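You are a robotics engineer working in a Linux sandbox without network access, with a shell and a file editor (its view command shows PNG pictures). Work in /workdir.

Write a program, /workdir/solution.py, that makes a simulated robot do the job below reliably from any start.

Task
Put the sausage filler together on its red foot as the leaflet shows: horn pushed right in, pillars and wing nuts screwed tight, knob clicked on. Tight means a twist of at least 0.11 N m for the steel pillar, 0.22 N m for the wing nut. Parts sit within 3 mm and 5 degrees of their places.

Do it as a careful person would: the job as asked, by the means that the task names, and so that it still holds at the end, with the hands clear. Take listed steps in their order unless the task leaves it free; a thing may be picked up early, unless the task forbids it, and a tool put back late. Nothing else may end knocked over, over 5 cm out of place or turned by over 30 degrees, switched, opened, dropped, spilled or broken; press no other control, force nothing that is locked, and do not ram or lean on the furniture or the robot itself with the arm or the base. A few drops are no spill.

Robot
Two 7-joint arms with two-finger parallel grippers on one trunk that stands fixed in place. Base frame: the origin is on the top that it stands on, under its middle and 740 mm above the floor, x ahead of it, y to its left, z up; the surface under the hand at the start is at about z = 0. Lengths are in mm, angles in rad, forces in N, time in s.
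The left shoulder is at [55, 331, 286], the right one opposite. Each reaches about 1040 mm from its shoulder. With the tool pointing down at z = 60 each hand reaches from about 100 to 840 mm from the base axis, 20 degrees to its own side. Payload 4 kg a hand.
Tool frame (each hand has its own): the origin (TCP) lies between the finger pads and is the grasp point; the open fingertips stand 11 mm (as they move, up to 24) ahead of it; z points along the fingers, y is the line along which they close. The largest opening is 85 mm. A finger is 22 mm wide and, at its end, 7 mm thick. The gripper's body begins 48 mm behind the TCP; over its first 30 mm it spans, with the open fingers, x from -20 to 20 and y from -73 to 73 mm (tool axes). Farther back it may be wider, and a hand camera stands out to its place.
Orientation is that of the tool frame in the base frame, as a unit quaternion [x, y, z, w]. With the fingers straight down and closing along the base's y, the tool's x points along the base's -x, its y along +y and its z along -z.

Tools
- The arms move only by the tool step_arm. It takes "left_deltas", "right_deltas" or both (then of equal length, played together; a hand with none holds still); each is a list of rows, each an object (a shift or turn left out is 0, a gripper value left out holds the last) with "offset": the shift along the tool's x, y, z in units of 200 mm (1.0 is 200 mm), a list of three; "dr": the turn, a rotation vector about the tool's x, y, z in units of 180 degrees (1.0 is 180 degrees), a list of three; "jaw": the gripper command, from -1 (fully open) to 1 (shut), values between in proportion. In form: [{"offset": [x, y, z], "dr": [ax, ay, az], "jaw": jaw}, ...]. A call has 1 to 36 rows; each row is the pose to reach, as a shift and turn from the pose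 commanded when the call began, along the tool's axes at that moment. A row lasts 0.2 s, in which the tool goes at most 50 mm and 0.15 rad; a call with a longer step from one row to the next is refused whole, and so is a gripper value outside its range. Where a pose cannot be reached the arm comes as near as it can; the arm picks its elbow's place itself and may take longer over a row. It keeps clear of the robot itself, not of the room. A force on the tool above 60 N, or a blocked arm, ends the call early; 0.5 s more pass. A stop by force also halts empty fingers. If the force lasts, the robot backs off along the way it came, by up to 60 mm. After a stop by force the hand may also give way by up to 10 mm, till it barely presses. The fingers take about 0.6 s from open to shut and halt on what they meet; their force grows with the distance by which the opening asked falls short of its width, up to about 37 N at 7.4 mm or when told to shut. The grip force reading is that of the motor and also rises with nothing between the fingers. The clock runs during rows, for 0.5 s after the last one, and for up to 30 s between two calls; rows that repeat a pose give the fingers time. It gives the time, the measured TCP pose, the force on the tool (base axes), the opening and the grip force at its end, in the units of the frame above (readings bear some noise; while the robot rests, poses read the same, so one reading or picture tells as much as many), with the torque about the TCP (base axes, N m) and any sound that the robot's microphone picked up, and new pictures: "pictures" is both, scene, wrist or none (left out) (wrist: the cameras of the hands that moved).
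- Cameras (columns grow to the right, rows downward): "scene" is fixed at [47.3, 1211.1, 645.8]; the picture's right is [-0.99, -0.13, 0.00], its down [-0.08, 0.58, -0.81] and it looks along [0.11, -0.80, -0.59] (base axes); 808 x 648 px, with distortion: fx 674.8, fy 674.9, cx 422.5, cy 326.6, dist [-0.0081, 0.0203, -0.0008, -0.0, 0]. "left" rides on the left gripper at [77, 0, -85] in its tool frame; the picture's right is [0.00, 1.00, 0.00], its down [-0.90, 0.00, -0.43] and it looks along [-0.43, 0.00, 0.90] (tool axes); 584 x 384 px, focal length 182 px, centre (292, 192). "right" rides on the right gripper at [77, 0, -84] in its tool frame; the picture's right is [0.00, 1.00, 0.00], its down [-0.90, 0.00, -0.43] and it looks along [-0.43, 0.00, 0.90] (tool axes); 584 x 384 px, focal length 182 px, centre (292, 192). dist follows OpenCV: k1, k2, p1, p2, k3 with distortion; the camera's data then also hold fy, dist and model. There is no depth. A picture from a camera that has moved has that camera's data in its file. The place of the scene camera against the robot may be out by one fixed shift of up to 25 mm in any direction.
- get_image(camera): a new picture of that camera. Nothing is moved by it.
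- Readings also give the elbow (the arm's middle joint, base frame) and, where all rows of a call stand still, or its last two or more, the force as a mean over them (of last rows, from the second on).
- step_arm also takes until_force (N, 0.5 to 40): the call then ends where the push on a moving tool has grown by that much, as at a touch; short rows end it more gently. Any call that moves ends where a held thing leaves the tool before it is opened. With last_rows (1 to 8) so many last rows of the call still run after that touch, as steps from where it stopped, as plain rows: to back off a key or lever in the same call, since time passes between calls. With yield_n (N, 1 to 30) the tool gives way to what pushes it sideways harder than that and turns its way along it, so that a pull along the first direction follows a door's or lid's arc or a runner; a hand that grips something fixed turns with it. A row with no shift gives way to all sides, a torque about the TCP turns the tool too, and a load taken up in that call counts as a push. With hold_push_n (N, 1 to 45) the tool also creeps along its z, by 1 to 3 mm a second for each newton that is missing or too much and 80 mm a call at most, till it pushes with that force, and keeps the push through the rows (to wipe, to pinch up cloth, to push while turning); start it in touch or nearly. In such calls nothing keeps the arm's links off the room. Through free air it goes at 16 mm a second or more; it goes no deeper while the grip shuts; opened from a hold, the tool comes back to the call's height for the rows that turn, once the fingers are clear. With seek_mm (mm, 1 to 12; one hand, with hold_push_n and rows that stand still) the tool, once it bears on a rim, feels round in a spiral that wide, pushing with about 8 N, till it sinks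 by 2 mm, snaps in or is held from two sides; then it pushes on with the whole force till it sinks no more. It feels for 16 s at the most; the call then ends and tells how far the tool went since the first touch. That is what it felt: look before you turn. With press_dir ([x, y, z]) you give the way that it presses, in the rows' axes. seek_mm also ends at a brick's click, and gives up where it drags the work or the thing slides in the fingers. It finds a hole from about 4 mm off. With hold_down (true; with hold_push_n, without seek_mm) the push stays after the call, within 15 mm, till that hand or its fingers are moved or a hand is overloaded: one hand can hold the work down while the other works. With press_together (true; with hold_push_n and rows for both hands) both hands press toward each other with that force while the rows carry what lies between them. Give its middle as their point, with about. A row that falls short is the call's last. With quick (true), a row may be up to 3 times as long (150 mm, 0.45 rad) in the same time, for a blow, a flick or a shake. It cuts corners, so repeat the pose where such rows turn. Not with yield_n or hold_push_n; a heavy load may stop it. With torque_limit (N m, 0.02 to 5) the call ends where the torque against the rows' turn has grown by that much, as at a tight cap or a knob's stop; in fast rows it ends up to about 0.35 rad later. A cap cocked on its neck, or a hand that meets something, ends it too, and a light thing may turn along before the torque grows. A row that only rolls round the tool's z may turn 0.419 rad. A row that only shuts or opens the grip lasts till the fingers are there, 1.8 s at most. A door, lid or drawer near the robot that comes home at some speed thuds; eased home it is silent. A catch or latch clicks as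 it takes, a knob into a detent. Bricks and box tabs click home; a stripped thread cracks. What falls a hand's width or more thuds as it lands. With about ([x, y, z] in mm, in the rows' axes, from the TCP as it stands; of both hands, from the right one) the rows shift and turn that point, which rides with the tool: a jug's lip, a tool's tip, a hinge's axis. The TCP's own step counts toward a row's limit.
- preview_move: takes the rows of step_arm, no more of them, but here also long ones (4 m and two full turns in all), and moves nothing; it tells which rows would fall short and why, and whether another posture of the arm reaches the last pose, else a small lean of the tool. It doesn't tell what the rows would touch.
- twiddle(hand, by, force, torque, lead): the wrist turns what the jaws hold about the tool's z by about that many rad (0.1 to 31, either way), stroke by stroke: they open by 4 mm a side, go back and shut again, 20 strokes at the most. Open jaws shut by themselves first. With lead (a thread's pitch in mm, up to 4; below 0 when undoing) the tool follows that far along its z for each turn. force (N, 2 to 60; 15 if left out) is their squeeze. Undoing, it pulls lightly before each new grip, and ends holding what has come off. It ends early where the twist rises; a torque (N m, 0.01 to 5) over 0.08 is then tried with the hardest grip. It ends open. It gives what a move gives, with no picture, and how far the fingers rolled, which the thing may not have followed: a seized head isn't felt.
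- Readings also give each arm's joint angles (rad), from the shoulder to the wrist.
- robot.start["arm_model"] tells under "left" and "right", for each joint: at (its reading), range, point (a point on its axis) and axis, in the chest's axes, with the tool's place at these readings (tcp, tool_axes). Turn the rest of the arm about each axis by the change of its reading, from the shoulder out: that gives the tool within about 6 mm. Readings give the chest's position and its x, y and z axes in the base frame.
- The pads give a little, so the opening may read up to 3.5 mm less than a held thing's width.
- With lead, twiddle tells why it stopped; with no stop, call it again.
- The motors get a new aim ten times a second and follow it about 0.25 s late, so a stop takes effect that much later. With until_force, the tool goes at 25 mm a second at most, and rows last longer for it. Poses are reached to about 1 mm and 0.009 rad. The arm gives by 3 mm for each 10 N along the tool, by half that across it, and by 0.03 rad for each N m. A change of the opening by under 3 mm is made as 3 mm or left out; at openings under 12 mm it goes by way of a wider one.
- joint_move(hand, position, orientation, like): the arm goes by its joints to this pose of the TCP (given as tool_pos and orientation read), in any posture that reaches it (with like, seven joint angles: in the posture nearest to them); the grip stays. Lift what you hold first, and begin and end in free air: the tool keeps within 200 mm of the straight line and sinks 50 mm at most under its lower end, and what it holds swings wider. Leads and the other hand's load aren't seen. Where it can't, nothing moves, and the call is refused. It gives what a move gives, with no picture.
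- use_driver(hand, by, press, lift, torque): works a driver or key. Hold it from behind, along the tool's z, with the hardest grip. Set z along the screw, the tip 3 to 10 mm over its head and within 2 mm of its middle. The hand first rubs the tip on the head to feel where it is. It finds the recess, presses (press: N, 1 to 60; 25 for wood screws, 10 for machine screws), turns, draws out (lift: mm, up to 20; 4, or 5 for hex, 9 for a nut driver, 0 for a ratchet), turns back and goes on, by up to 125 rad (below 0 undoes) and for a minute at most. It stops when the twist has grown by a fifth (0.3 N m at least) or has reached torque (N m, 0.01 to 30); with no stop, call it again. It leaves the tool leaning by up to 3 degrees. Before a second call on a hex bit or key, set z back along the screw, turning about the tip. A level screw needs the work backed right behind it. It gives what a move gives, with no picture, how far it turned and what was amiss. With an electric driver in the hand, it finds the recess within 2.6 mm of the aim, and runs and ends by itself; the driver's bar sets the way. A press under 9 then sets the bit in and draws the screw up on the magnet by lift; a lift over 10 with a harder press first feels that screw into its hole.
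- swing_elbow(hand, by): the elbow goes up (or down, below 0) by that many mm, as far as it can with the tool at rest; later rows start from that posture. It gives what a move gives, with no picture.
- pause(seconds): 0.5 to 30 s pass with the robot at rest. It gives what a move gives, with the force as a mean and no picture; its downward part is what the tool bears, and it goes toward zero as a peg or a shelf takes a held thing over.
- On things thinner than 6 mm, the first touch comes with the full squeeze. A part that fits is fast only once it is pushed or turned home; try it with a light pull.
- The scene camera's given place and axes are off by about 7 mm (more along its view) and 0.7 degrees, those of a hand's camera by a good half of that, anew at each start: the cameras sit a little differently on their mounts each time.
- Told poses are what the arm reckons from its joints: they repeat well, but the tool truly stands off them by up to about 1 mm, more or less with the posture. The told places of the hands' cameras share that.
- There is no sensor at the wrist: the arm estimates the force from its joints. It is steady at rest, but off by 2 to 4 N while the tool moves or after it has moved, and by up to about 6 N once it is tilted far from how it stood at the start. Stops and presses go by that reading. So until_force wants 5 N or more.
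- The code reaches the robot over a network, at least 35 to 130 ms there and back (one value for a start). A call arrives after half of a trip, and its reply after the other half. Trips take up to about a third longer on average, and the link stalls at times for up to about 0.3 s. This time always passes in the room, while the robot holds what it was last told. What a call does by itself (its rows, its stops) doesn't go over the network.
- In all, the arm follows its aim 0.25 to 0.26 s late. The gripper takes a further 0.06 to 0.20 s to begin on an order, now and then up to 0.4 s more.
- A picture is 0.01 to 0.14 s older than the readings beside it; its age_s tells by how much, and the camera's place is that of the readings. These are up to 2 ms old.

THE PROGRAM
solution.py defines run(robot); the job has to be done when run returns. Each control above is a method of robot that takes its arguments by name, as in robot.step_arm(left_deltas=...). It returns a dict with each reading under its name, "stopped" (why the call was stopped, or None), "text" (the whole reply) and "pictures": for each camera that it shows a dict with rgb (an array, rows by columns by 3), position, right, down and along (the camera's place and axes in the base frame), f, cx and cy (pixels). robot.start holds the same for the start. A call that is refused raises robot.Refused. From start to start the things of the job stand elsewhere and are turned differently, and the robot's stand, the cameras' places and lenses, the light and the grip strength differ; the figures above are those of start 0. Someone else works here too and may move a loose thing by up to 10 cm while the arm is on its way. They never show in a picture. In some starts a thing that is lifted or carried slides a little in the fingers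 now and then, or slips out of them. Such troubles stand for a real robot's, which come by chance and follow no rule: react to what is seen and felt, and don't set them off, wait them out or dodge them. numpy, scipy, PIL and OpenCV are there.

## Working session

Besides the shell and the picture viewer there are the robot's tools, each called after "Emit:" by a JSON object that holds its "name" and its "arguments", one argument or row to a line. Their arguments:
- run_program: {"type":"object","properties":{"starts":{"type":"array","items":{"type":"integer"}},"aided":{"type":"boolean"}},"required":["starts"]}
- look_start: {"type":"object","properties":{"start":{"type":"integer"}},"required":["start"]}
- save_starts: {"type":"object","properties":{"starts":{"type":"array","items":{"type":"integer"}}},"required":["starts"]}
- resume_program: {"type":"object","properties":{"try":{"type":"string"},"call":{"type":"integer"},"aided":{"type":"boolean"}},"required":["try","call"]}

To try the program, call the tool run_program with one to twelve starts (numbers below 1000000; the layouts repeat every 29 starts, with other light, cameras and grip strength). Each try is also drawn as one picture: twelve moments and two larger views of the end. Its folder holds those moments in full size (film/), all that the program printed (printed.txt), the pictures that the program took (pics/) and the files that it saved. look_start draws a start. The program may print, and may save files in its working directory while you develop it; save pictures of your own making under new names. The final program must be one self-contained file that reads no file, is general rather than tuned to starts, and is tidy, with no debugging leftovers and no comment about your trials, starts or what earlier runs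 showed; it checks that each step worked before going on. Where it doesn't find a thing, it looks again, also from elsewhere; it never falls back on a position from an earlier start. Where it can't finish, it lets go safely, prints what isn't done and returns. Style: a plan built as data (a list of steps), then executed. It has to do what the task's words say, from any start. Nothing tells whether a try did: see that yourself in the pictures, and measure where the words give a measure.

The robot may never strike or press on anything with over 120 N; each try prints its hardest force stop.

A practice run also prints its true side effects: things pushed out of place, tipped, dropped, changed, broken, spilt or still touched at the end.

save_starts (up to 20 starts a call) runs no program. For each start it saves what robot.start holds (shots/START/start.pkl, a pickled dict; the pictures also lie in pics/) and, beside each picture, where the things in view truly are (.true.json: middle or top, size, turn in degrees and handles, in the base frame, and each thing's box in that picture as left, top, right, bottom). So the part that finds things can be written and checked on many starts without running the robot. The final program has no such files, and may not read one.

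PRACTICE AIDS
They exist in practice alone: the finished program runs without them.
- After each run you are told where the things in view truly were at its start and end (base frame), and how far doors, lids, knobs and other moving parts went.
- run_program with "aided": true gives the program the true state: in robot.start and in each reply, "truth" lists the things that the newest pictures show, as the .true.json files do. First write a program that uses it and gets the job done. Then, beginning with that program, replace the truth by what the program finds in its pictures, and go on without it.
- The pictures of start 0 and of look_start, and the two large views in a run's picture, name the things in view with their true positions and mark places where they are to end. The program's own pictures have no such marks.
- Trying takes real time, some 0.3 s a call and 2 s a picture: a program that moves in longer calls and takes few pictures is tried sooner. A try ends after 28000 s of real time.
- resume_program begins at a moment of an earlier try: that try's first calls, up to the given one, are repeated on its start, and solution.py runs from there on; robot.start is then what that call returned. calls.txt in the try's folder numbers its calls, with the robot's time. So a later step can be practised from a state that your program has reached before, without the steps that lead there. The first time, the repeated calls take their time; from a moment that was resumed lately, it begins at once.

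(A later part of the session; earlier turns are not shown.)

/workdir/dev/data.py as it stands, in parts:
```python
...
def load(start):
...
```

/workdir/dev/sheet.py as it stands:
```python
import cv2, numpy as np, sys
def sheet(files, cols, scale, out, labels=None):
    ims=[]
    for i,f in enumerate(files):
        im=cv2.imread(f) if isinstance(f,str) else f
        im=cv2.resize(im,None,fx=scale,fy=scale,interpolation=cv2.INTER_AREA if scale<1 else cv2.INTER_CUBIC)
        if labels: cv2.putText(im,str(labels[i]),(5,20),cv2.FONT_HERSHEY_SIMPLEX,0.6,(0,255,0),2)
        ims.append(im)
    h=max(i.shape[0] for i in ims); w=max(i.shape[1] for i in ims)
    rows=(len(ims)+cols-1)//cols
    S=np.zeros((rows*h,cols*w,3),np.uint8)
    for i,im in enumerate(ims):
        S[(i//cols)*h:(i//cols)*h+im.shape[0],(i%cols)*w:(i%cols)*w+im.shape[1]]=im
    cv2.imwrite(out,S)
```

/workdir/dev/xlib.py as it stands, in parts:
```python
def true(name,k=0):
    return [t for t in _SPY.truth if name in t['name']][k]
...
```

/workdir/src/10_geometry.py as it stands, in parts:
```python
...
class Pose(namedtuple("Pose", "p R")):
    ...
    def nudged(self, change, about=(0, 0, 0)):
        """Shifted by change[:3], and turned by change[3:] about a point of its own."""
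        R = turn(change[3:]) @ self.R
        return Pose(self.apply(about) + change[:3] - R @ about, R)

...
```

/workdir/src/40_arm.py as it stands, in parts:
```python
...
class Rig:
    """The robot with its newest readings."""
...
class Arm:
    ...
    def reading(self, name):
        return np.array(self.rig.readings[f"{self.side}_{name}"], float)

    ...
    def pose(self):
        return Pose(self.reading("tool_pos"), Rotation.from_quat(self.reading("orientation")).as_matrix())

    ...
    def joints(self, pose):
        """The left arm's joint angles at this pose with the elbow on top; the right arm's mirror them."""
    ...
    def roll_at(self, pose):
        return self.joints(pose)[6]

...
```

```bash
cd /workdir; cat dev/x2.py; echo ------; cat dev/xlib.py; echo ------; cat dev/x1.py; echo -----; cat dev/lib.py dev/data.py dev/det2.py dev/detrep.py
```

```text
def run(robot):
    rig=begin(robot); L,R=rig.arms
    def park(a):
        a.swing(Pose(a.shoulder*(1,1,0)+430*heading(a.outward*0.95)+360*Z,pointing_down(a.outward*0.95+PI)))
    park(L); park(R)
    for arm,n in ((R,11),(L,14)):
        for k in range(n):
            g=Pose(np.array([310+25*(-1)**k,arm.outward*(60*k-30),330.]),pointing_down(arm.outward*PI/2))
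            if k in (0,10): arm.swing(g)
            else: arm.move(g)
            if length(arm.pose.p-g.p)>5: say('short',k,arm.pose.p-g.p)
            arm.look()
        park(arm)
------

def true(name,k=0):
    return [t for t in _SPY.truth if name in t['name']][k]
def tp(name,k=0,z=0,dyaw=0):
    t=true(name,k); return upright(*t['centre'][:2],z,np.radians(t['yaw']+dyaw))
def tell(arm,name):
    arm.look(); say('TRUE',[(t['centre'],t['yaw'],t['tilt'],t['foot_top_z']) for t in _SPY.truth if name in t['name']])
def fly(arm,goal,z=270,opening=None):
    s=arm.pose; up=s.at_height(max(z,s.p[2])); over=goal.at_height(max(z,goal.p[2]))
    P=line(s,up)+arm.arc(up,over,arm.roll)+line(over,goal)
    r=arm.play(P,opening); 
    if r['stopped'] or length(arm.pose.p-goal.p)>6: say('FLY short',arm.pose.p-goal.p,r['stopped'])
def settle(arm,goal,lead=4):
    arm.move(goal.moved(2*lead*Z)); arm.move(goal.moved(lead*Z)); arm.move(goal)
    say('settle err',arm.pose.p-goal.p,turn_of(arm.pose.R@goal.R.T)*1000)
def calibrate(arm,foot):
    views=[]
    az=bearing(foot.p-arm.shoulder)
    fly(arm,Pose(foot.p+190*Z,pointing_down(az+PI-2.3)),opening=85)
    for k in (-2.3,-0.8,0.8,2.3):
        arm.play(arm.arc(arm.pose,Pose(foot.p+150*Z,pointing_down(az+PI+k)),arm.roll)); views.append(arm.look())
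    f=fit(FOOT,foot,views,ON_TABLE,reaches=(8,6,4,3,2,1.5,1.5),lens=arm.lens)
    say('foot',f.pose.p,np.degrees(f.pose.yaw),f.support,'lens',arm.lens.error*[1,1,1,1e3,1e3,1e3]); return f.pose
def begin(robot):
    global _SPY
    _SPY=Spy(robot); say('keys',[k for k in robot.start if not k.startswith(('left','right'))]); return Rig(_SPY)

def inhand(arm,shape,held,about,spread=(3,0.3,0.5,0.005,0.05,0.02)):
    v=arm.look(); f=fit(shape,v.tool@held,[v],spread,axes=v.tool.R,about=about,reaches=(4,3,2,1.5,1.5)); h2=v.tool.inverse()@f.pose
    say('held',held.p,'->',h2.p,turn_of(h2.R@held.R.T)*1000,f.support); return h2
def pick(arm,shape,pose,yaw,z,opening,width,spread=ON_TABLE,off=(0,0),shut=0,dz=60):
    G=lambda q: Pose(q.apply((*off,z)),pointing_down(q.yaw+yaw))
    fly(arm,G(pose).moved(dz*Z),opening=85)
    v=arm.look(); f=fit(shape,pose,[v],spread); say('found',pose.p,'->',f.pose.p,np.degrees(f.pose.yaw),f.support); pose=f.pose
    arm.grip(opening); settle(arm,G(pose)); arm.grip(shut); held=arm.pose.inverse()@pose; say('w',arm.opening)
    held=Pose(held.p-held.apply((*off,z))*Y,held.R)
    return held
def put(arm,name,shape,held,seat,above,about,z=290,force=6,off=(0,0,0),rot=0,look=True):
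    fly(arm,(seat.moved((above+25)*Z))@held.inverse(),z=z); tell(arm,name)
    if look: held=inhand(arm,shape,held,about)
    seat=seat.moved(np.array(off,float))
    settle(arm,(seat.moved(above*Z))@held.inverse()); tell(arm,name)
    r=arm.move((seat.moved(-3*Z))@held.inverse(),shift=2,until_force=force); say('DOWN',bool(r['stopped']),(arm.pose@held).p-seat.p,arm.reading('ft_force')); tell(arm,name)
    return held
def screw(arm,torque,force=20):
    for _ in range(4):
        r=arm.rig.call('twiddle',hand=arm.side,by=28,force=force,torque=torque,lead=1.25)
        if r['stopped'] or 'stopped:' in r['text']: break
def resume35(robot):
    rig=begin(robot); L,R=rig.arms; L.look(); L.lens.error=np.array([-5.69,0.97,-2.19,6.73e-3,-5.38e-3,-0.95e-3])
    return rig,L,upright(310.3,69.9,0,-0.003)
def spin(arm,by,step=0.2,**o):
    n=int(abs(by)/step+0.999); s=arm.pose
    return arm.play([Pose(s.p,s.R@turn(by*(k+1)/n*Z)) for k in range(n)],**o)
------
def run(robot):
    rig,arm,foot=resume35(robot); L,R=rig.arms
    arm.grip(48); arm.move(arm.pose.moved(80*Z))
    held=pick(arm,BUFFER,upright(431,51),0,fingertip(26)+2,44,26,spread=ROUND_ON_TABLE,dz=50,shut=24)
    arm.play([arm.pose]*2); say(arm.opening,arm.reading('gripper_force')); arm.look()
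    held=put(arm,'buffer',BUFFER,held,foot@upright(0,0,168),46,(0,0,7),z=330,force=6)
    if (arm.pose@held).p[2]>175:
        r=arm.play([arm.pose]*2,hold_push_n=6,seek_mm=3); say((arm.pose@held).p); tell(arm,'buffer')
        r=arm.move((arm.pose@held).at_height(165)@held.inverse(),shift=2,until_force=6); say((arm.pose@held).p); tell(arm,'buffer')
    arm.grip(36); tell(arm,'buffer'); arm.move(arm.pose.moved(100*Z)); tell(arm,'buffer')
    fly(L,Pose(np.array([250,600,420.]),pointing_down(1)),z=420); arm=R
    held=pick(arm,KNOB,upright(457,-257),0,fingertip(42)+17,62,42,spread=(0.1,0.1,0,0,0,0))
    held=put(arm,'knob',KNOB,held,foot@upright(0,0,190),24,(0,0,25),z=330,force=5,look=False)
    s=arm.pose
    for k in range(10):
        r=arm.play([s.moved(-2*(k+1)*Z)]*2); say(k,(arm.pose@held).p,arm.reading('ft_force'),'snap' in r['text'])
        if arm.reading('ft_force')[2]>17: break
    arm.grip(60); arm.move(arm.pose.moved(60*Z)); tell(arm,'knob')
-----
import sys,os,glob,pickle,json
exec(''.join(open(f).read()+'\n' for f in sorted(glob.glob('/workdir/src/*.py'))))
from sheet import sheet
np.set_printoptions(precision=2,suppress=True,linewidth=200)
def draw(v,sh,pose,size=60,zoom=5,centre=None,gamma=0.7,screens=(),extra=()):
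    uv=v.outline(sh,pose,screens)[1]
    c=np.round(((uv.min(0)+uv.max(0))/2 if len(uv) else v.project(pose.p)) if centre is None else centre).astype(int); c=np.clip(c,0,[584,384])
    im=cv2.copyMakeBorder(np.clip(v.image[...,::-1],0,255).astype(np.uint8),300,300,300,300,0)[c[1]+300-size:c[1]+300+size,c[0]+300-size:c[0]+300+size]
    im=cv2.resize((255*(im/255.)**gamma).astype(np.uint8),None,fx=zoom,fy=zoom,interpolation=cv2.INTER_CUBIC)
    for pts,col in [(uv,(0,255,0))]+[(v.outline(s,p)[1],(255,0,255)) for s,p in extra]:
        for u in (pts-c+size+0.5)*zoom-0.5: cv2.circle(im,tuple(int(x) for x in np.round(u*16)),12,col,-1,cv2.LINE_AA,4)
    return im
def run_dir(n): return glob.glob(f'/workdir/runs/{n:03d}_*')[0]
def reply(n,k): return pickle.load(open(f'{run_dir(n)}/r{k:04d}.pkl','rb'))
def crop(n,k,box=(192,100,392,280),zoom=3,gamma=0.7):
    p=list(reply(n,k)['pictures'].values())[0]; im=p['rgb'][box[1]:box[3],box[0]:box[2],::-1]
    im=cv2.resize((255*(im/255.)**gamma).astype(np.uint8),None,fx=zoom,fy=zoom,interpolation=cv2.INTER_CUBIC)
    cv2.putText(im,str(k),(5,20),0,0.6,(0,255,0),2); return im
from lib import *
DIRS={}
for d in sorted(glob.glob('/workdir/runs/03[0-4]_start*')): DIRS[int(d.split('start')[1])]=d
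STARTS=sorted(DIRS,key=lambda s:s%29)
MOUNT=Pose(np.array([77,0,-85.]),Rotation.from_matrix(np.c_[[0,1,0],[-0.902,0,-0.431],[-0.431,0,0.902]]).as_matrix())
def view_of(p,lens,opening=85):
    cam=Pose(np.array(p['position'],float),Rotation.from_matrix(np.c_[p['right'],p['down'],p['along']]).as_matrix())
    return View(p,lens,cam@MOUNT.inverse(),opening)
def load(start):
    lenses={'left':Lens(),'right':Lens()}; views={'left':[],'right':[]}; T={}
    for f in sorted(glob.glob(DIRS[start]+'/r*.pkl')):
        r=pickle.load(open(f,'rb'))
        for side,p in r['pictures'].items(): views[side].append(view_of(p,lenses[side]))
        for t in r['truth']: T[(t['name'],round(t['centre'][0]/8),round(t['centre'][1]/8))]=t
    out=[]
    for t in T.values():
        if not any(t['name']==o['name'] and length(np.subtract(t['centre'],o['centre']))<5 for o in out): out.append(t)
    return views,out
def ortho(views,z,xs=(-50,700),ys=(-800,1050),step=2.):
    gx,gy=np.meshgrid(np.arange(*xs,step),np.arange(*ys,step),indexing='ij'); G=np.dstack([gx,gy,0*gx+z])
    best=np.full(gx.shape,1e9); im=np.zeros(gx.shape+(3,),np.float32)
    for v in views:
        px=v.project(G); d=length(G[...,:2]-v.camera().p[:2]); ok=(px[...,0]>0)&(px[...,0]<583)&(px[...,1]>0)&((px[...,1]<220)|((px[...,1]<320)&(abs(px[...,0]-292)<60)))&(d<best)
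        im[ok]=v.sample(v.image,px)[ok]; best[ok]=d[ok]
    return np.ascontiguousarray(np.clip(im,0,255).astype(np.uint8)[::-1,::-1,::-1])
from data import *
import time,collections
NAME={'orange seal ring':'ring','steel barrel':'barrel','white piston':'piston','red crossbar':'crossbar','rubber buffer':'buffer','white filling horn':'horn','steel pillar':'pillar','wing nut':'nut','wooden push knob':'knob','pillar block':'block'}
if __name__=='__main__':
    res=collections.defaultdict(list)
    for s in STARTS[int(sys.argv[1]):int(sys.argv[2])]:
        t0=time.time(); V,T=load(s); vs=V['left']+V['right']; T=[t for t in T if t['name'] in NAME]; c=np.mean([t['centre'] for t in T],0)
        # stand-in for the calibration: true places of a few parts
        for side in V:
            for t in T:
                if NAME[t['name']] in ('crossbar','piston','ring'):
                    k=KINDS[NAME[t['name']]]; p=upright(*t['centre'][:2],0,np.radians(t['yaw'])); n=[v for v in V[side] if abs(v.camera().p[1]-p.p[1])<200]
                    if len(n)>3: fit(k.shape,p,n,np.array([.3,.3,0,0,0,.01]),(3,3,2,1.5),lens=n[0].lens)
        top=Overview([v for v in vs if abs(v.camera().p[1]-c[1])<600],c,430)
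        for name,kind in KINDS.items():
            tr=[np.array(t['centre']) for t in T if NAME[t['name']]==name]; rows=[]
            for g in top.sightings(kind,[r for r in kind.rests if not r.tilt.any()]):
                m=g.pose.apply(kind.shape.middle); e=min([length(m-t) for t in tr]) if tr else (0 if not rows else 99)
                own=min(length((m-t['centre'])[:2]) for t in T)
                sup=lay_on_table(kind,g.pose,vs,()).support
                if e<14 or own>25: rows.append((g.rating/sup,sup,e*12/14,*m[:2]))
            res[name].append((s,np.array(rows).reshape(-1,5),max(1,len(tr))))
        print(s,round(time.time()-t0,1),end='; ',flush=True)
    pickle.dump(dict(res),open(f'out/det{sys.argv[1]}.pkl','wb'))
import pickle,numpy as np,sys
np.set_printoptions(precision=2,suppress=True,linewidth=200)
A=pickle.load(open('out/det0.pkl','rb')); B=pickle.load(open('out/det14.pkl','rb'))
for n in A:
    L=A[n]+B[n]; t=np.vstack([r[r[:,2]<12] for s,r,k in L]); f=np.vstack([r[r[:,2]>=12] for s,r,k in L])
    miss=[s for s,r,k in L if (r[:,2]<12).sum()<k]
    wrong=[s for s,r,k in L if (r[np.argsort(-r[:,0]*r[:,1])[:k],2]>=12).any()]
    print(f'{n:19s} true ncc',np.percentile(t[:,0],[0,50]),'sup',np.percentile(t[:,1],[0,50]),'prod',np.percentile(t[:,0]*t[:,1],[0,50]),'err',np.percentile(t[:,2],[50,100]),'| false',f[:,:2].max(0),round((f[:,0]*f[:,1]).max(),2),'miss',miss,'wrong',wrong)
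```

View /workdir/start0/pics/000_scene.png

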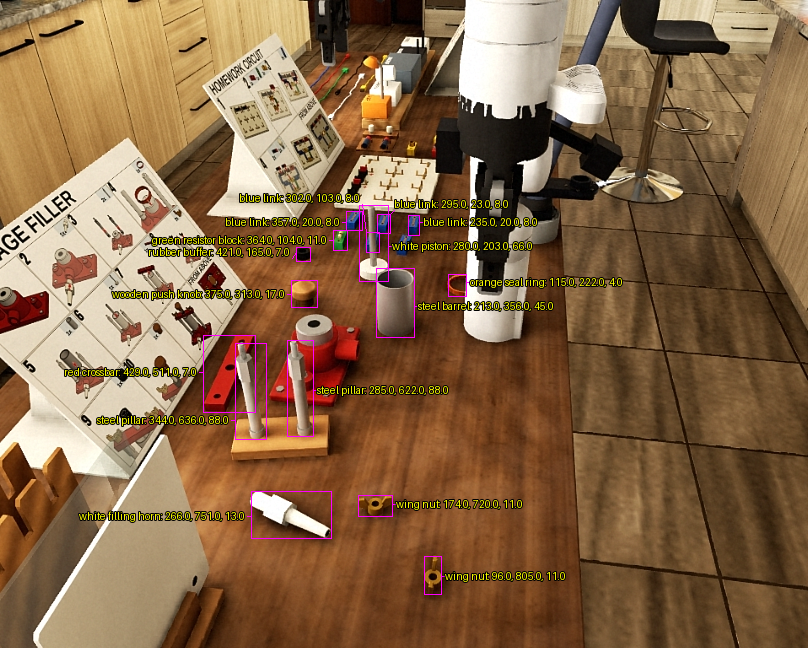

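```bash
cd /workdir; ls runs; ls shots | head -40; ls dev/out | head -60; python3 -c "
import json
d=json.load(open('shots/0/pics/000_scene.true.json')) if False else None
"; ls shots/0 shots/0/pics
```

```text
002_start1
004_start7
005_start21
006_start21
007_start21
008_start0
009_start21
010_start21
011_start21
012_start21
013_start21
014_start6
015_start6
016_start35
017_start35
018_start35
019_start35
020_start35
021_start35
022_start35
023_start35
024_start35
025_start35
026_start35
027_start35
028_start35
029_start35
030_start29
030_start30
031_start31
031_start32
031_start33
031_start34
031_start36
031_start37
031_start38
031_start39
031_start40
031_start41
031_start42
031_start64
032_start34
032_start54
033_start43
033_start54
034_start44
034_start45
034_start46
034_start47
034_start48
034_start49
034_start50
034_start51
034_start52
034_start53
034_start55
034_start56
0
1
10
11
12
13
14
15
16
17
18
19
2
20
21
22
23
24
25
26
27
28
3
4
5
6
7
8
9
a.png
det0.pkl
det14.pkl
foot0.pkl
leaf.png
s0.png
s1.png
s2.png
shots/0:
pics
start.pkl

shots/0/pics:
000_left.json
000_left.png
000_left.true.json
000_right.json
000_right.png
000_right.true.json
000_scene.json
000_scene.png
000_scene.true.json
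```

```bash
cd /workdir; cat runs/01[5-9]*/spy.txt runs/02*/spy.txt | grep -o "\(stopped\|heard\)[^|]*" | sed 's/[0-9.]\+/N/g' | sort | uniq -c | sort -rn | head -20; grep -h twiddle runs/027*/spy.txt | head -4 | cut -c1-700; grep -h preview runs/*/spy.txt | head -3 | cut -c1-600; python3 - <<'E'
import pickle
s=pickle.load(open('/workdir/shots/0/start.pkl','rb'))
print(s['arm_model']['left']['range'], s['arm_model']['right']['range'])
r=pickle.load(open(sorted(__import__('glob').glob('/workdir/runs/029_start35/r*.pkl'))[-1],'rb'))
print([k for k in r]); print(r['truth'][:3])
E
```

```text
     12 stopped', 'text', 't', 'chest position', 'chest axes', 'taken', 'truth', 'pictures', 'arm_model']
     11 stopped in row N (left hand): the force on the tool changed by as much as was asked; the commanded pose now lies on the row's line, as far along as the tool got
      6 stopped: the twist at the wrist rose to the torque asked for
      4 stopped in row N (right hand): the force on the tool changed by as much as was asked; the commanded pose now lies on the row's line, as far along as the tool got
      3 stopped in row N (left hand): the torque grew by the amount asked; the commanded pose is now the measured one
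      3 stopped in row N (left hand): it sank and bears again, or is held from two sides; the commanded pose is now the measured one
      2 stopped', 'text', 't', 'chest position', 'chest axes', 'truth', 'pictures', 'arm_model']
      2 stopped in row N (left hand): the held thing left the tool; the commanded pose is now the measured one
      2 heard: snap
      1 stopped: the twist at the wrist rose to the torque asked for'] yaw N [-N -N -N] N [(-N, [N, N]), (-N, [N, N])]
      1 stopped: the twist at the wrist rose to the torque asked for'] yaw N [-N -N  N] N [(-N, [N, N]), (-N, [N, N])]
      1 stopped: the twist at the wrist rose to the torque asked for'] yaw N [-N  N -N] N [(-N, [N, N]), (-N, [N, N])]
      1 stopped: the twist at the wrist rose to the torque asked for'] yaw N [-N  -N -N] N [(-N, [N, N]), (-N, [N, N])]
      1 stopped: the jaws are shut, and hold nothing
      1 stopped', 'text', 't', 'chest position', 'chest axes', 'fingers rolled', 'strokes', 'truth', 'pictures', 'arm_model']
      1 heard: thud 
      1 heard: thud
3 155.6 twiddle {'hand': 'left', 'by': 1, 'force': 20, 'torque': 0.16, 'lead': 1.25} p=[310.6, 8.5, 137.3] F=[0.7, 0.0, 2.5] T=[-0.09, -0.09, -0.11] w=26.0 g=0.0 q7=0.808 fingers rolled: 0.017 | strokes: 2 | stopped: the twist at the wrist rose to the torque asked for
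5 166.5 twiddle {'hand': 'left', 'by': 1, 'force': 20, 'torque': 0.22, 'lead': 1.25} p=[310.7, 8.6, 137.3] F=[0.5, 1.3, 2.9] T=[-0.22, -0.05, 0.02] w=26.0 g=0.0 q7=0.862 fingers rolled: 0.035 | strokes: 2 | stopped: the twist at the wrist rose to the torque asked for
7 177.7 twiddle {'hand': 'left', 'by': 1, 'force': 20, 'torque': 0.3, 'lead': 1.25} p=[310.8, 8.8, 137.3] F=[0.1, 1.6, 2.5] T=[-0.2, -0.17, -0.21] w=26.0 g=0.2 q7=0.878 fingers rolled: 0.017 | strokes: 2 | stopped: the twist at the wrist rose to the torque asked for
9 188.6 twiddle {'hand': 'left', 'by': 1, 'force': 20, 'torque': 0.4, 'lead': 1.25} p=[311.2, 9.1, 137.1] F=[1.9, 0.4, 1.1] T=[-0.13, 0.19, -0.07] w=26.0 g=0.1 q7=0.89 fingers rolled: 0.017 | strokes: 2 | stopped: the twist at the wrist rose to the torque asked for
[[-3.05433, 3.05433], [-2.19911, 2.19911], [-3.05433, 3.05433], [0.03491, 2.53073], [-3.05433, 3.05433], [-2.04204, 2.04204], [-3.05433, 3.05433]] [[-3.05433, 3.05433], [-2.19911, 2.19911], [-3.05433, 3.05433], [0.03491, 2.53073], [-3.05433, 3.05433], [-2.04204, 2.04204], [-3.05433, 3.05433]]
['stopped', 'text', 'taken', 'truth', 'pictures']
[{'name': 'orange seal ring', 'centre': [309.0, 70.0, 59.0], 'size': [60.0, 60.0, 8.0], 'yaw': 23.0, 'tilt': 0, 'foot_top_z': [55.0, 63.0]}, {'name': 'steel barrel', 'centre': [310.0, 70.0, 108.0], 'size': [58.0, 58.0, 90.0], 'yaw': -57.0, 'tilt': 0, 'foot_top_z': [63.0, 153.0]}, {'name': 'white piston', 'centre': [310.0, 70.0, 141.0], 'size': [51.0, 51.0, 132.0], 'yaw': -82.0, 'tilt': 0, 'foot_top_z': [75.0, 207.0]}]
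```

```bash
cd /workdir; cat runs/026*/spy.txt | cut -c1-260 | tail -32; cat runs/021*/spy.txt | cut -c1-260 | tail -22
```

```text
28 None get_image {'camera': 'left'}   taken
   # yaw 22.4 [ 0.05 -0.13 -0.41] 3.9 [(-86.0, [30.0, 175.0]), (22.0, [168.0, 189.0])]
29 911.3 step_arm {'left_deltas': 1} p=[310.5, 131.8, 204.6] F=[0.3, -1.0, 1.2] T=[0.06, -0.15, -0.26] w=48.1 g=0.1 q7=2.466 
30 None get_image {'camera': 'left'}   taken
   # yaw 22.5 [ 0.06 -0.15 -0.26] 48.1 [(-86.0, [30.0, 175.0]), (22.0, [168.0, 189.0])]
31 912.9 step_arm {'left_deltas': 1} p=[310.5, 131.8, 204.5] F=[0.2, -1.3, 1.5] T=[0.12, -0.17, -0.33] w=3.9 g=33.1 q7=2.47 
32 None get_image {'camera': 'left'}   taken
   # yaw 22.4 [ 0.12 -0.17 -0.33] 3.9 [(-86.0, [30.0, 175.0]), (22.0, [168.0, 189.0])]
33 914.2 step_arm {'left_deltas': 3} p=[310.5, 131.8, 204.5] F=[-0.1, -1.3, 1.9] T=[0.08, -0.25, -0.14] w=3.9 g=33.2 q7=2.477 
34 None get_image {'camera': 'left'}   taken
   # yaw 21.9 [ 0.08 -0.25 -0.14] 3.9 [(-86.0, [30.0, 175.0]), (22.0, [168.0, 189.0])]
35 915.4 step_arm {'left_deltas': 3} p=[310.7, 131.9, 204.5] F=[-1.3, -1.5, 1.3] T=[0.2, -0.47, 0.17] w=4.4 g=33.5 q7=2.503 
36 None get_image {'camera': 'left'}   taken
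   # yaw 20.0 [ 0.2  -0.47  0.17] 4.4 [(-87.0, [30.0, 175.0]), (21.0, [168.0, 189.0])]
37 916.6 step_arm {'left_deltas': 3} p=[310.7, 131.9, 204.5] F=[0.4, -0.3, 2.0] T=[0.06, -0.02, 0.38] w=4.4 g=33.2 q7=2.55 
38 None get_image {'camera': 'left'}   taken
   # yaw 16.4 [ 0.06 -0.02  0.38] 4.4 [(-87.0, [30.0, 175.0]), (17.0, [168.0, 189.0])]
39 917.8 step_arm {'left_deltas': 3} p=[310.7, 132.0, 204.8] F=[-0.3, 1.5, 2.5] T=[-0.26, 0.07, 0.47] w=4.4 g=34.1 q7=2.627 
40 None get_image {'camera': 'left'}   taken
   # yaw 12.1 [-0.26  0.07  0.47] 4.4 [(-87.0, [30.0, 175.0]), (13.0, [168.0, 189.0])]
41 919.0 step_arm {'left_deltas': 3} p=[310.8, 132.0, 204.8] F=[-0.8, 0.0, 3.6] T=[0.12, -0.04, 0.58] w=5.5 g=34.5 q7=2.7 
42 None get_image {'camera': 'left'}   taken
   # yaw 6.7 [ 0.12 -0.04  0.58] 5.5 [(-87.0, [30.0, 175.0]), (11.0, [168.0, 189.0])]
43 920.2 step_arm {'left_deltas': 3} p=[310.8, 132.0, 204.8] F=[1.3, 3.4, 3.1] T=[-0.17, -0.25, 0.68] w=6.9 g=36.4 q7=2.789 
44 None get_image {'camera': 'left'}   taken
   # yaw 0.3 [-0.17 -0.25  0.68] 6.9 [(-87.0, [30.0, 175.0]), (7.0, [168.0, 189.0])]
45 921.5 step_arm {'left_deltas': 3} p=[310.9, 132.0, 204.9] F=[0.0, 1.3, 2.2] T=[-0.34, -0.19, 0.44] w=8.7 g=37.0 q7=2.922 
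46 None get_image {'camera': 'left'}   taken
   # yaw -8.2 [-0.34 -0.19  0.44] 8.7 [(-87.0, [30.0, 175.0]), (4.0, [168.0, 189.0])]
47 922.7 step_arm {'left_deltas': 3} p=[310.5, 131.9, 204.9] F=[-1.0, 0.7, 1.0] T=[-0.11, -0.03, 0.68] w=11.3 g=37.1 q7=3.005 
48 None get_image {'camera': 'left'}   taken
   # yaw -16.9 [-0.11 -0.03  0.68] 11.3 [(-87.0, [30.0, 175.0]), (2.0, [168.0, 189.0])]
4 758.5 step_arm {'left_deltas': 16} p=[311.1, 132.1, 228.4] F=[0.2, 0.5, 1.5] T=[-0.08, -0.11, -0.05] w=40.0 g=0.0 q7=0.705 
5 759.2 step_arm {'left_deltas': 1} p=[310.8, 131.6, 208.5] F=[3.3, 1.9, 2.3] T=[-0.17, 0.41, -0.13] w=40.0 g=0.0 q7=0.665 
6 None get_image {'camera': 'left'}   taken
   # TRUE [([173.0, 397.0, 11.0], 56.0, 0, [0.0, 21.0]), ([310.0, 132.0, 184.0], -95.0, 0, [174.0, 195.0])]
7 760.5 step_arm {'left_deltas': 1} p=[310.7, 131.6, 209.3] F=[2.8, 1.9, 3.7] T=[-0.32, 0.42, -0.2] w=3.9 g=33.6 q7=0.667 
8 None get_image {'camera': 'left'}   taken
   # TRUE [([173.0, 397.0, 11.0], 56.0, 0, [0.0, 21.0]), ([310.0, 132.0, 184.0], -95.0, 0, [174.0, 195.0])]
9 762.7 step_arm {'left_deltas': 8, 'hold_push_n': 8} p=[310.8, 131.4, 209.3] F=[2.0, 2.8, 7.6] T=[-0.3, 0.42, -0.2] w=3.9 g=33.4 q7=0.665 
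10 None get_image {'camera': 'left'}   taken
   # TRUE [([173.0, 397.0, 11.0], 56.0, 0, [0.0, 21.0]), ([310.0, 132.0, 184.0], -95.0, 0, [173.0, 195.0])]
11 769.3 step_arm {'left_deltas': 30, 'hold_push_n': 8} p=[310.7, 132.5, 208.6] F=[-1.0, 3.1, 8.0] T=[-0.03, 0.01, -0.03] w=3.9 g=33.8 q7=2.944 
12 None get_image {'camera': 'left'}   taken
   # TRUE [([173.0, 397.0, 11.0], 56.0, 0, [0.0, 21.0]), ([310.0, 132.0, 183.0], 93.0, 0, [173.0, 194.0])]
13 777.5 step_arm {'left_deltas': 36, 'hold_push_n': 8} p=[311.2, 132.1, 209.5] F=[0.5, 3.4, 7.9] T=[-0.24, -0.01, -0.17] w=3.9 g=33.3 q7=-1.124 
14 None get_image {'camera': 'left'}   taken
   # TRUE [([173.0, 397.0, 11.0], 56.0, 0, [0.0, 21.0]), ([310.0, 132.0, 184.0], 19.0, 0, [174.0, 195.0])]
15 785.7 step_arm {'left_deltas': 36, 'hold_push_n': 15} p=[310.6, 132.5, 208.1] F=[0.4, 1.5, 13.6] T=[0.02, 0.25, -0.15] w=3.9 g=33.9 q7=3.035 
16 None get_image {'camera': 'left'}   taken
   # TRUE [([173.0, 397.0, 11.0], 56.0, 0, [0.0, 21.0]), ([310.0, 132.0, 183.0], 93.0, 0, [173.0, 194.0])]
17 788.4 step_arm {'left_deltas': 7, 'until_force': 8} p=[310.7, 132.5, 208.2] F=[-0.1, 0.6, -0.7] T=[0.02, 0.22, -0.18] w=3.9 g=33.5 q7=2.901 
18 None get_image {'camera': 'left'}   taken
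   # TRUE [([173.0, 397.0, 11.0], 56.0, 0, [0.0, 21.0]), ([310.0, 132.0, 183.0], 93.0, 0, [173.0, 194.0])]
```

```bash
cd /workdir/dev; python3 - <<'E'
from lib import *
class Rb: pass
for n in (0,3):
    r=Rb(); r.start=pickle.load(open(f'/workdir/shots/{n}/start.pkl','rb'))
    rig=Rig(r)
    for a in rig.arms: print(a.side,a.roll_sign,a.reading('joint angles'),a.joints(a.pose)*a.outward**np.arange(1,8),'roll',a.roll,a.roll_at(a.pose),a.roll_at(a.pose.nudged(np.r_[0,0,0,0,0,0.1])))
E
grep -h "q=" ../runs/034_start44/spy.txt | cut -c1-400 | sed -n '1,6p;26,32p'; cat ../runs/022*/spy.txt | cut -c1-200 | head -12
```

```text
left -1.0 [-1.46  0.09  0.12  1.7  -0.01  1.35 -1.56] [-1.56  0.1   0.    1.7  -0.    1.35 -1.58] roll 1.559 -1.5774244718048867 -1.6774244718048867
right 1.0 [ 0.89  0.37  0.11  1.33 -0.04  1.45  2.36] [ 0.82  0.37 -0.    1.33  0.    1.45  2.32] roll 2.356 -2.318565560115813 -2.4185655601158125
left -1.0 [-1.17  0.1   0.1   1.7  -0.01  1.34 -1.87] [-1.25  0.1   0.    1.69 -0.    1.35 -1.89] roll 1.874 -1.8887418296669982 -1.988741829666998
right 1.0 [ 0.82  0.38 -0.01  1.34  0.01  1.42  2.31] [ 0.83  0.38 -0.    1.34 -0.    1.42  2.31] roll 2.313 -2.312262485882707 -2.4124929427349975
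1 7.5 joint_move {'hand': 'left', 'position': [310.12372846946994, 679.7686670594308, 360.0], 'like': [-0.95, 0.2795399565135376, 0.0, 1.3560324099048173, -0.0, 1.5060202871714383, -2.067046940590007e-16], 'orientation': [0.8892927216231682, 0.4573384471789555, 0.0, 0.0]} p=[310.0, 679.8, 360.1] F=[-1.0, 0.0, 0.0] T=[0.09, -0.22, -0.04] w=85.0 g=0.1 q=-0.95,0.28,0.01,1.36,-0.00,1.50,0.01 
2 15.4 joint_move {'hand': 'right', 'position': [310.12372846946994, -679.7686670594308, 360.0], 'like': [-0.95, 0.2795399565135376, -0.0, 1.3560324099048173, 0.0, 1.5060202871714383, -3.17960325634685e-16], 'orientation': [0.8892927216231682, -0.4573384471789556, 0.0, 0.0]} p=[310.3, -679.8, 359.4] F=[0.0, -0.1, 1.5] T=[0.06, 0.11, -0.02] w=85.0 g=0.0 q=-0.93,0.28,0.03,1.36,-0.01,1.50,0.01 
3 20.9 joint_move {'hand': 'right', 'position': [335.0, 30.0, 330.0], 'like': [0.9184654254060052, 0.3424478035801676, -0.0, 1.363111732668857, 0.0, 1.4360331173407686, 0.6523309013888916], 'orientation': [0.7071067811865475, 0.7071067811865477, 0.0, 0.0]} p=[335.0, 30.9, 330.1] F=[-1.5, 2.3, 1.0] T=[-0.19, -0.2, 0.03] w=85.0 g=0.1 q=0.92,0.35,-0.00,1.36,0.00,1.44,0.65 
5 22.1 step_arm {'right_deltas': 2} p=[285.2, -30.9, 329.9] F=[-0.7, 1.4, -0.4] T=[-0.21, -0.06, 0.14] w=85.0 g=0.1 q=0.91,0.16,-0.02,1.61,0.01,1.37,0.64 
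7 23.4 step_arm {'right_deltas': 2} p=[335.2, -90.6, 329.5] F=[-1.3, 0.7, 1.2] T=[-0.2, -0.13, -0.04] w=85.0 g=0.1 q=0.75,0.14,0.05,1.64,-0.01,1.37,0.87 
9 24.5 step_arm {'right_deltas': 2} p=[284.9, -149.5, 329.8] F=[0.3, -1.1, 1.4] T=[0.32, 0.05, -0.07] w=85.0 g=0.0 q=0.73,-0.05,0.05,1.84,0.01,1.35,0.90 
48 65.9 step_arm {'left_deltas': 2} p=[285.2, 629.8, 330.1] F=[-0.6, 0.9, 0.2] T=[-0.05, -0.02, -0.15] w=85.0 g=0.1 q=-0.86,0.16,0.09,1.61,-0.02,1.37,2.52 
50 67.3 step_arm {'left_deltas': 2} p=[334.8, 690.4, 329.7] F=[-1.3, 0.9, -0.7] T=[0.0, -0.25, -0.13] w=85.0 g=0.1 q=-0.86,0.34,0.09,1.36,-0.04,1.44,2.52 
52 68.4 step_arm {'left_deltas': 2} p=[284.7, 749.9, 330.6] F=[-2.0, 0.6, 0.1] T=[0.09, -0.3, -0.08] w=85.0 g=0.1 q=-1.01,0.40,0.12,1.28,-0.05,1.47,2.69 
54 77.8 joint_move {'hand': 'left', 'position': [310.12372846946994, 679.7686670594308, 360.0], 'like': [-0.95, 0.2795399565135376, 0.0, 1.3560324099048173, -0.0, 1.5060202871714383, -2.067046940590007e-16], 'orientation': [0.8892927216231682, 0.4573384471789555, 0.0, 0.0]} p=[310.4, 680.1, 359.4] F=[-2.1, 0.0, -0.2] T=[0.15, -0.28, -0.08] w=85.0 g=0.1 q=-0.92,0.28,0.05,1.36,-0.01,1.50,0.02 
   # keys ['stopped', 'text', 't', 'chest position', 'chest axes', 'taken', 'truth', 'pictures', 'arm_model']
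1 None get_image {'camera': 'left'}   taken
2 847.6 twiddle {'hand': 'left', 'by': 28, 'force': 20, 'torque': 0.22, 'lead': 1.25} p=[310.5, 131.5, 208.2] F=[0.2, 0.2, -0.9] T=[-0.11, -0.2, -0.1] w=12.9 g=0.1 q7=3.058 fingers rolled: 9.599 | str
3 911.4 twiddle {'hand': 'left', 'by': 28, 'force': 20, 'torque': 0.22, 'lead': 1.25} p=[310.6, 131.7, 208.1] F=[-0.6, -1.0, 2.9] T=[0.14, -0.26, -0.15] w=12.9 g=0.1 q7=3.06 fingers rolled: 12.566 | s
4 975.6 twiddle {'hand': 'left', 'by': 28, 'force': 20, 'torque': 0.22, 'lead': 1.25} p=[310.7, 132.2, 208.3] F=[0.4, 1.8, 2.9] T=[-0.29, -0.01, -0.22] w=12.9 g=0.1 q7=3.061 fingers rolled: 9.425 | st
5 1040.7 twiddle {'hand': 'left', 'by': 28, 'force': 20, 'torque': 0.22, 'lead': 1.25} p=[310.7, 132.4, 208.3] F=[-0.9, 0.1, 1.5] T=[0.08, -0.12, -0.1] w=12.9 g=0.0 q7=3.06 fingers rolled: 9.425 | str
6 None get_image {'camera': 'left'}   taken
   # TRUE [([173.0, 397.0, 11.0], 56.0, 0, [0.0, 21.0]), ([310.0, 132.0, 183.0], 83.0, 0, [173.0, 194.0])]
7 None get_image {'camera': 'left'}   taken
   # TRUE [([310.0, 8.0, 102.0], -90.0, 0, [30.0, 175.0]), ([310.0, 132.0, 102.0], -86.0, 0, [30.0, 175.0])]
8 1067.8 twiddle {'hand': 'left', 'by': 2, 'force': 20, 'torque': 0.22, 'lead': 1.25} p=[310.6, 132.2, 208.2] F=[0.4, 1.3, 3.0] T=[-0.3, -0.2, -0.12] w=12.9 g=0.0 q7=2.979 fingers rolled: 2.007 | stro
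   # 0.22
```

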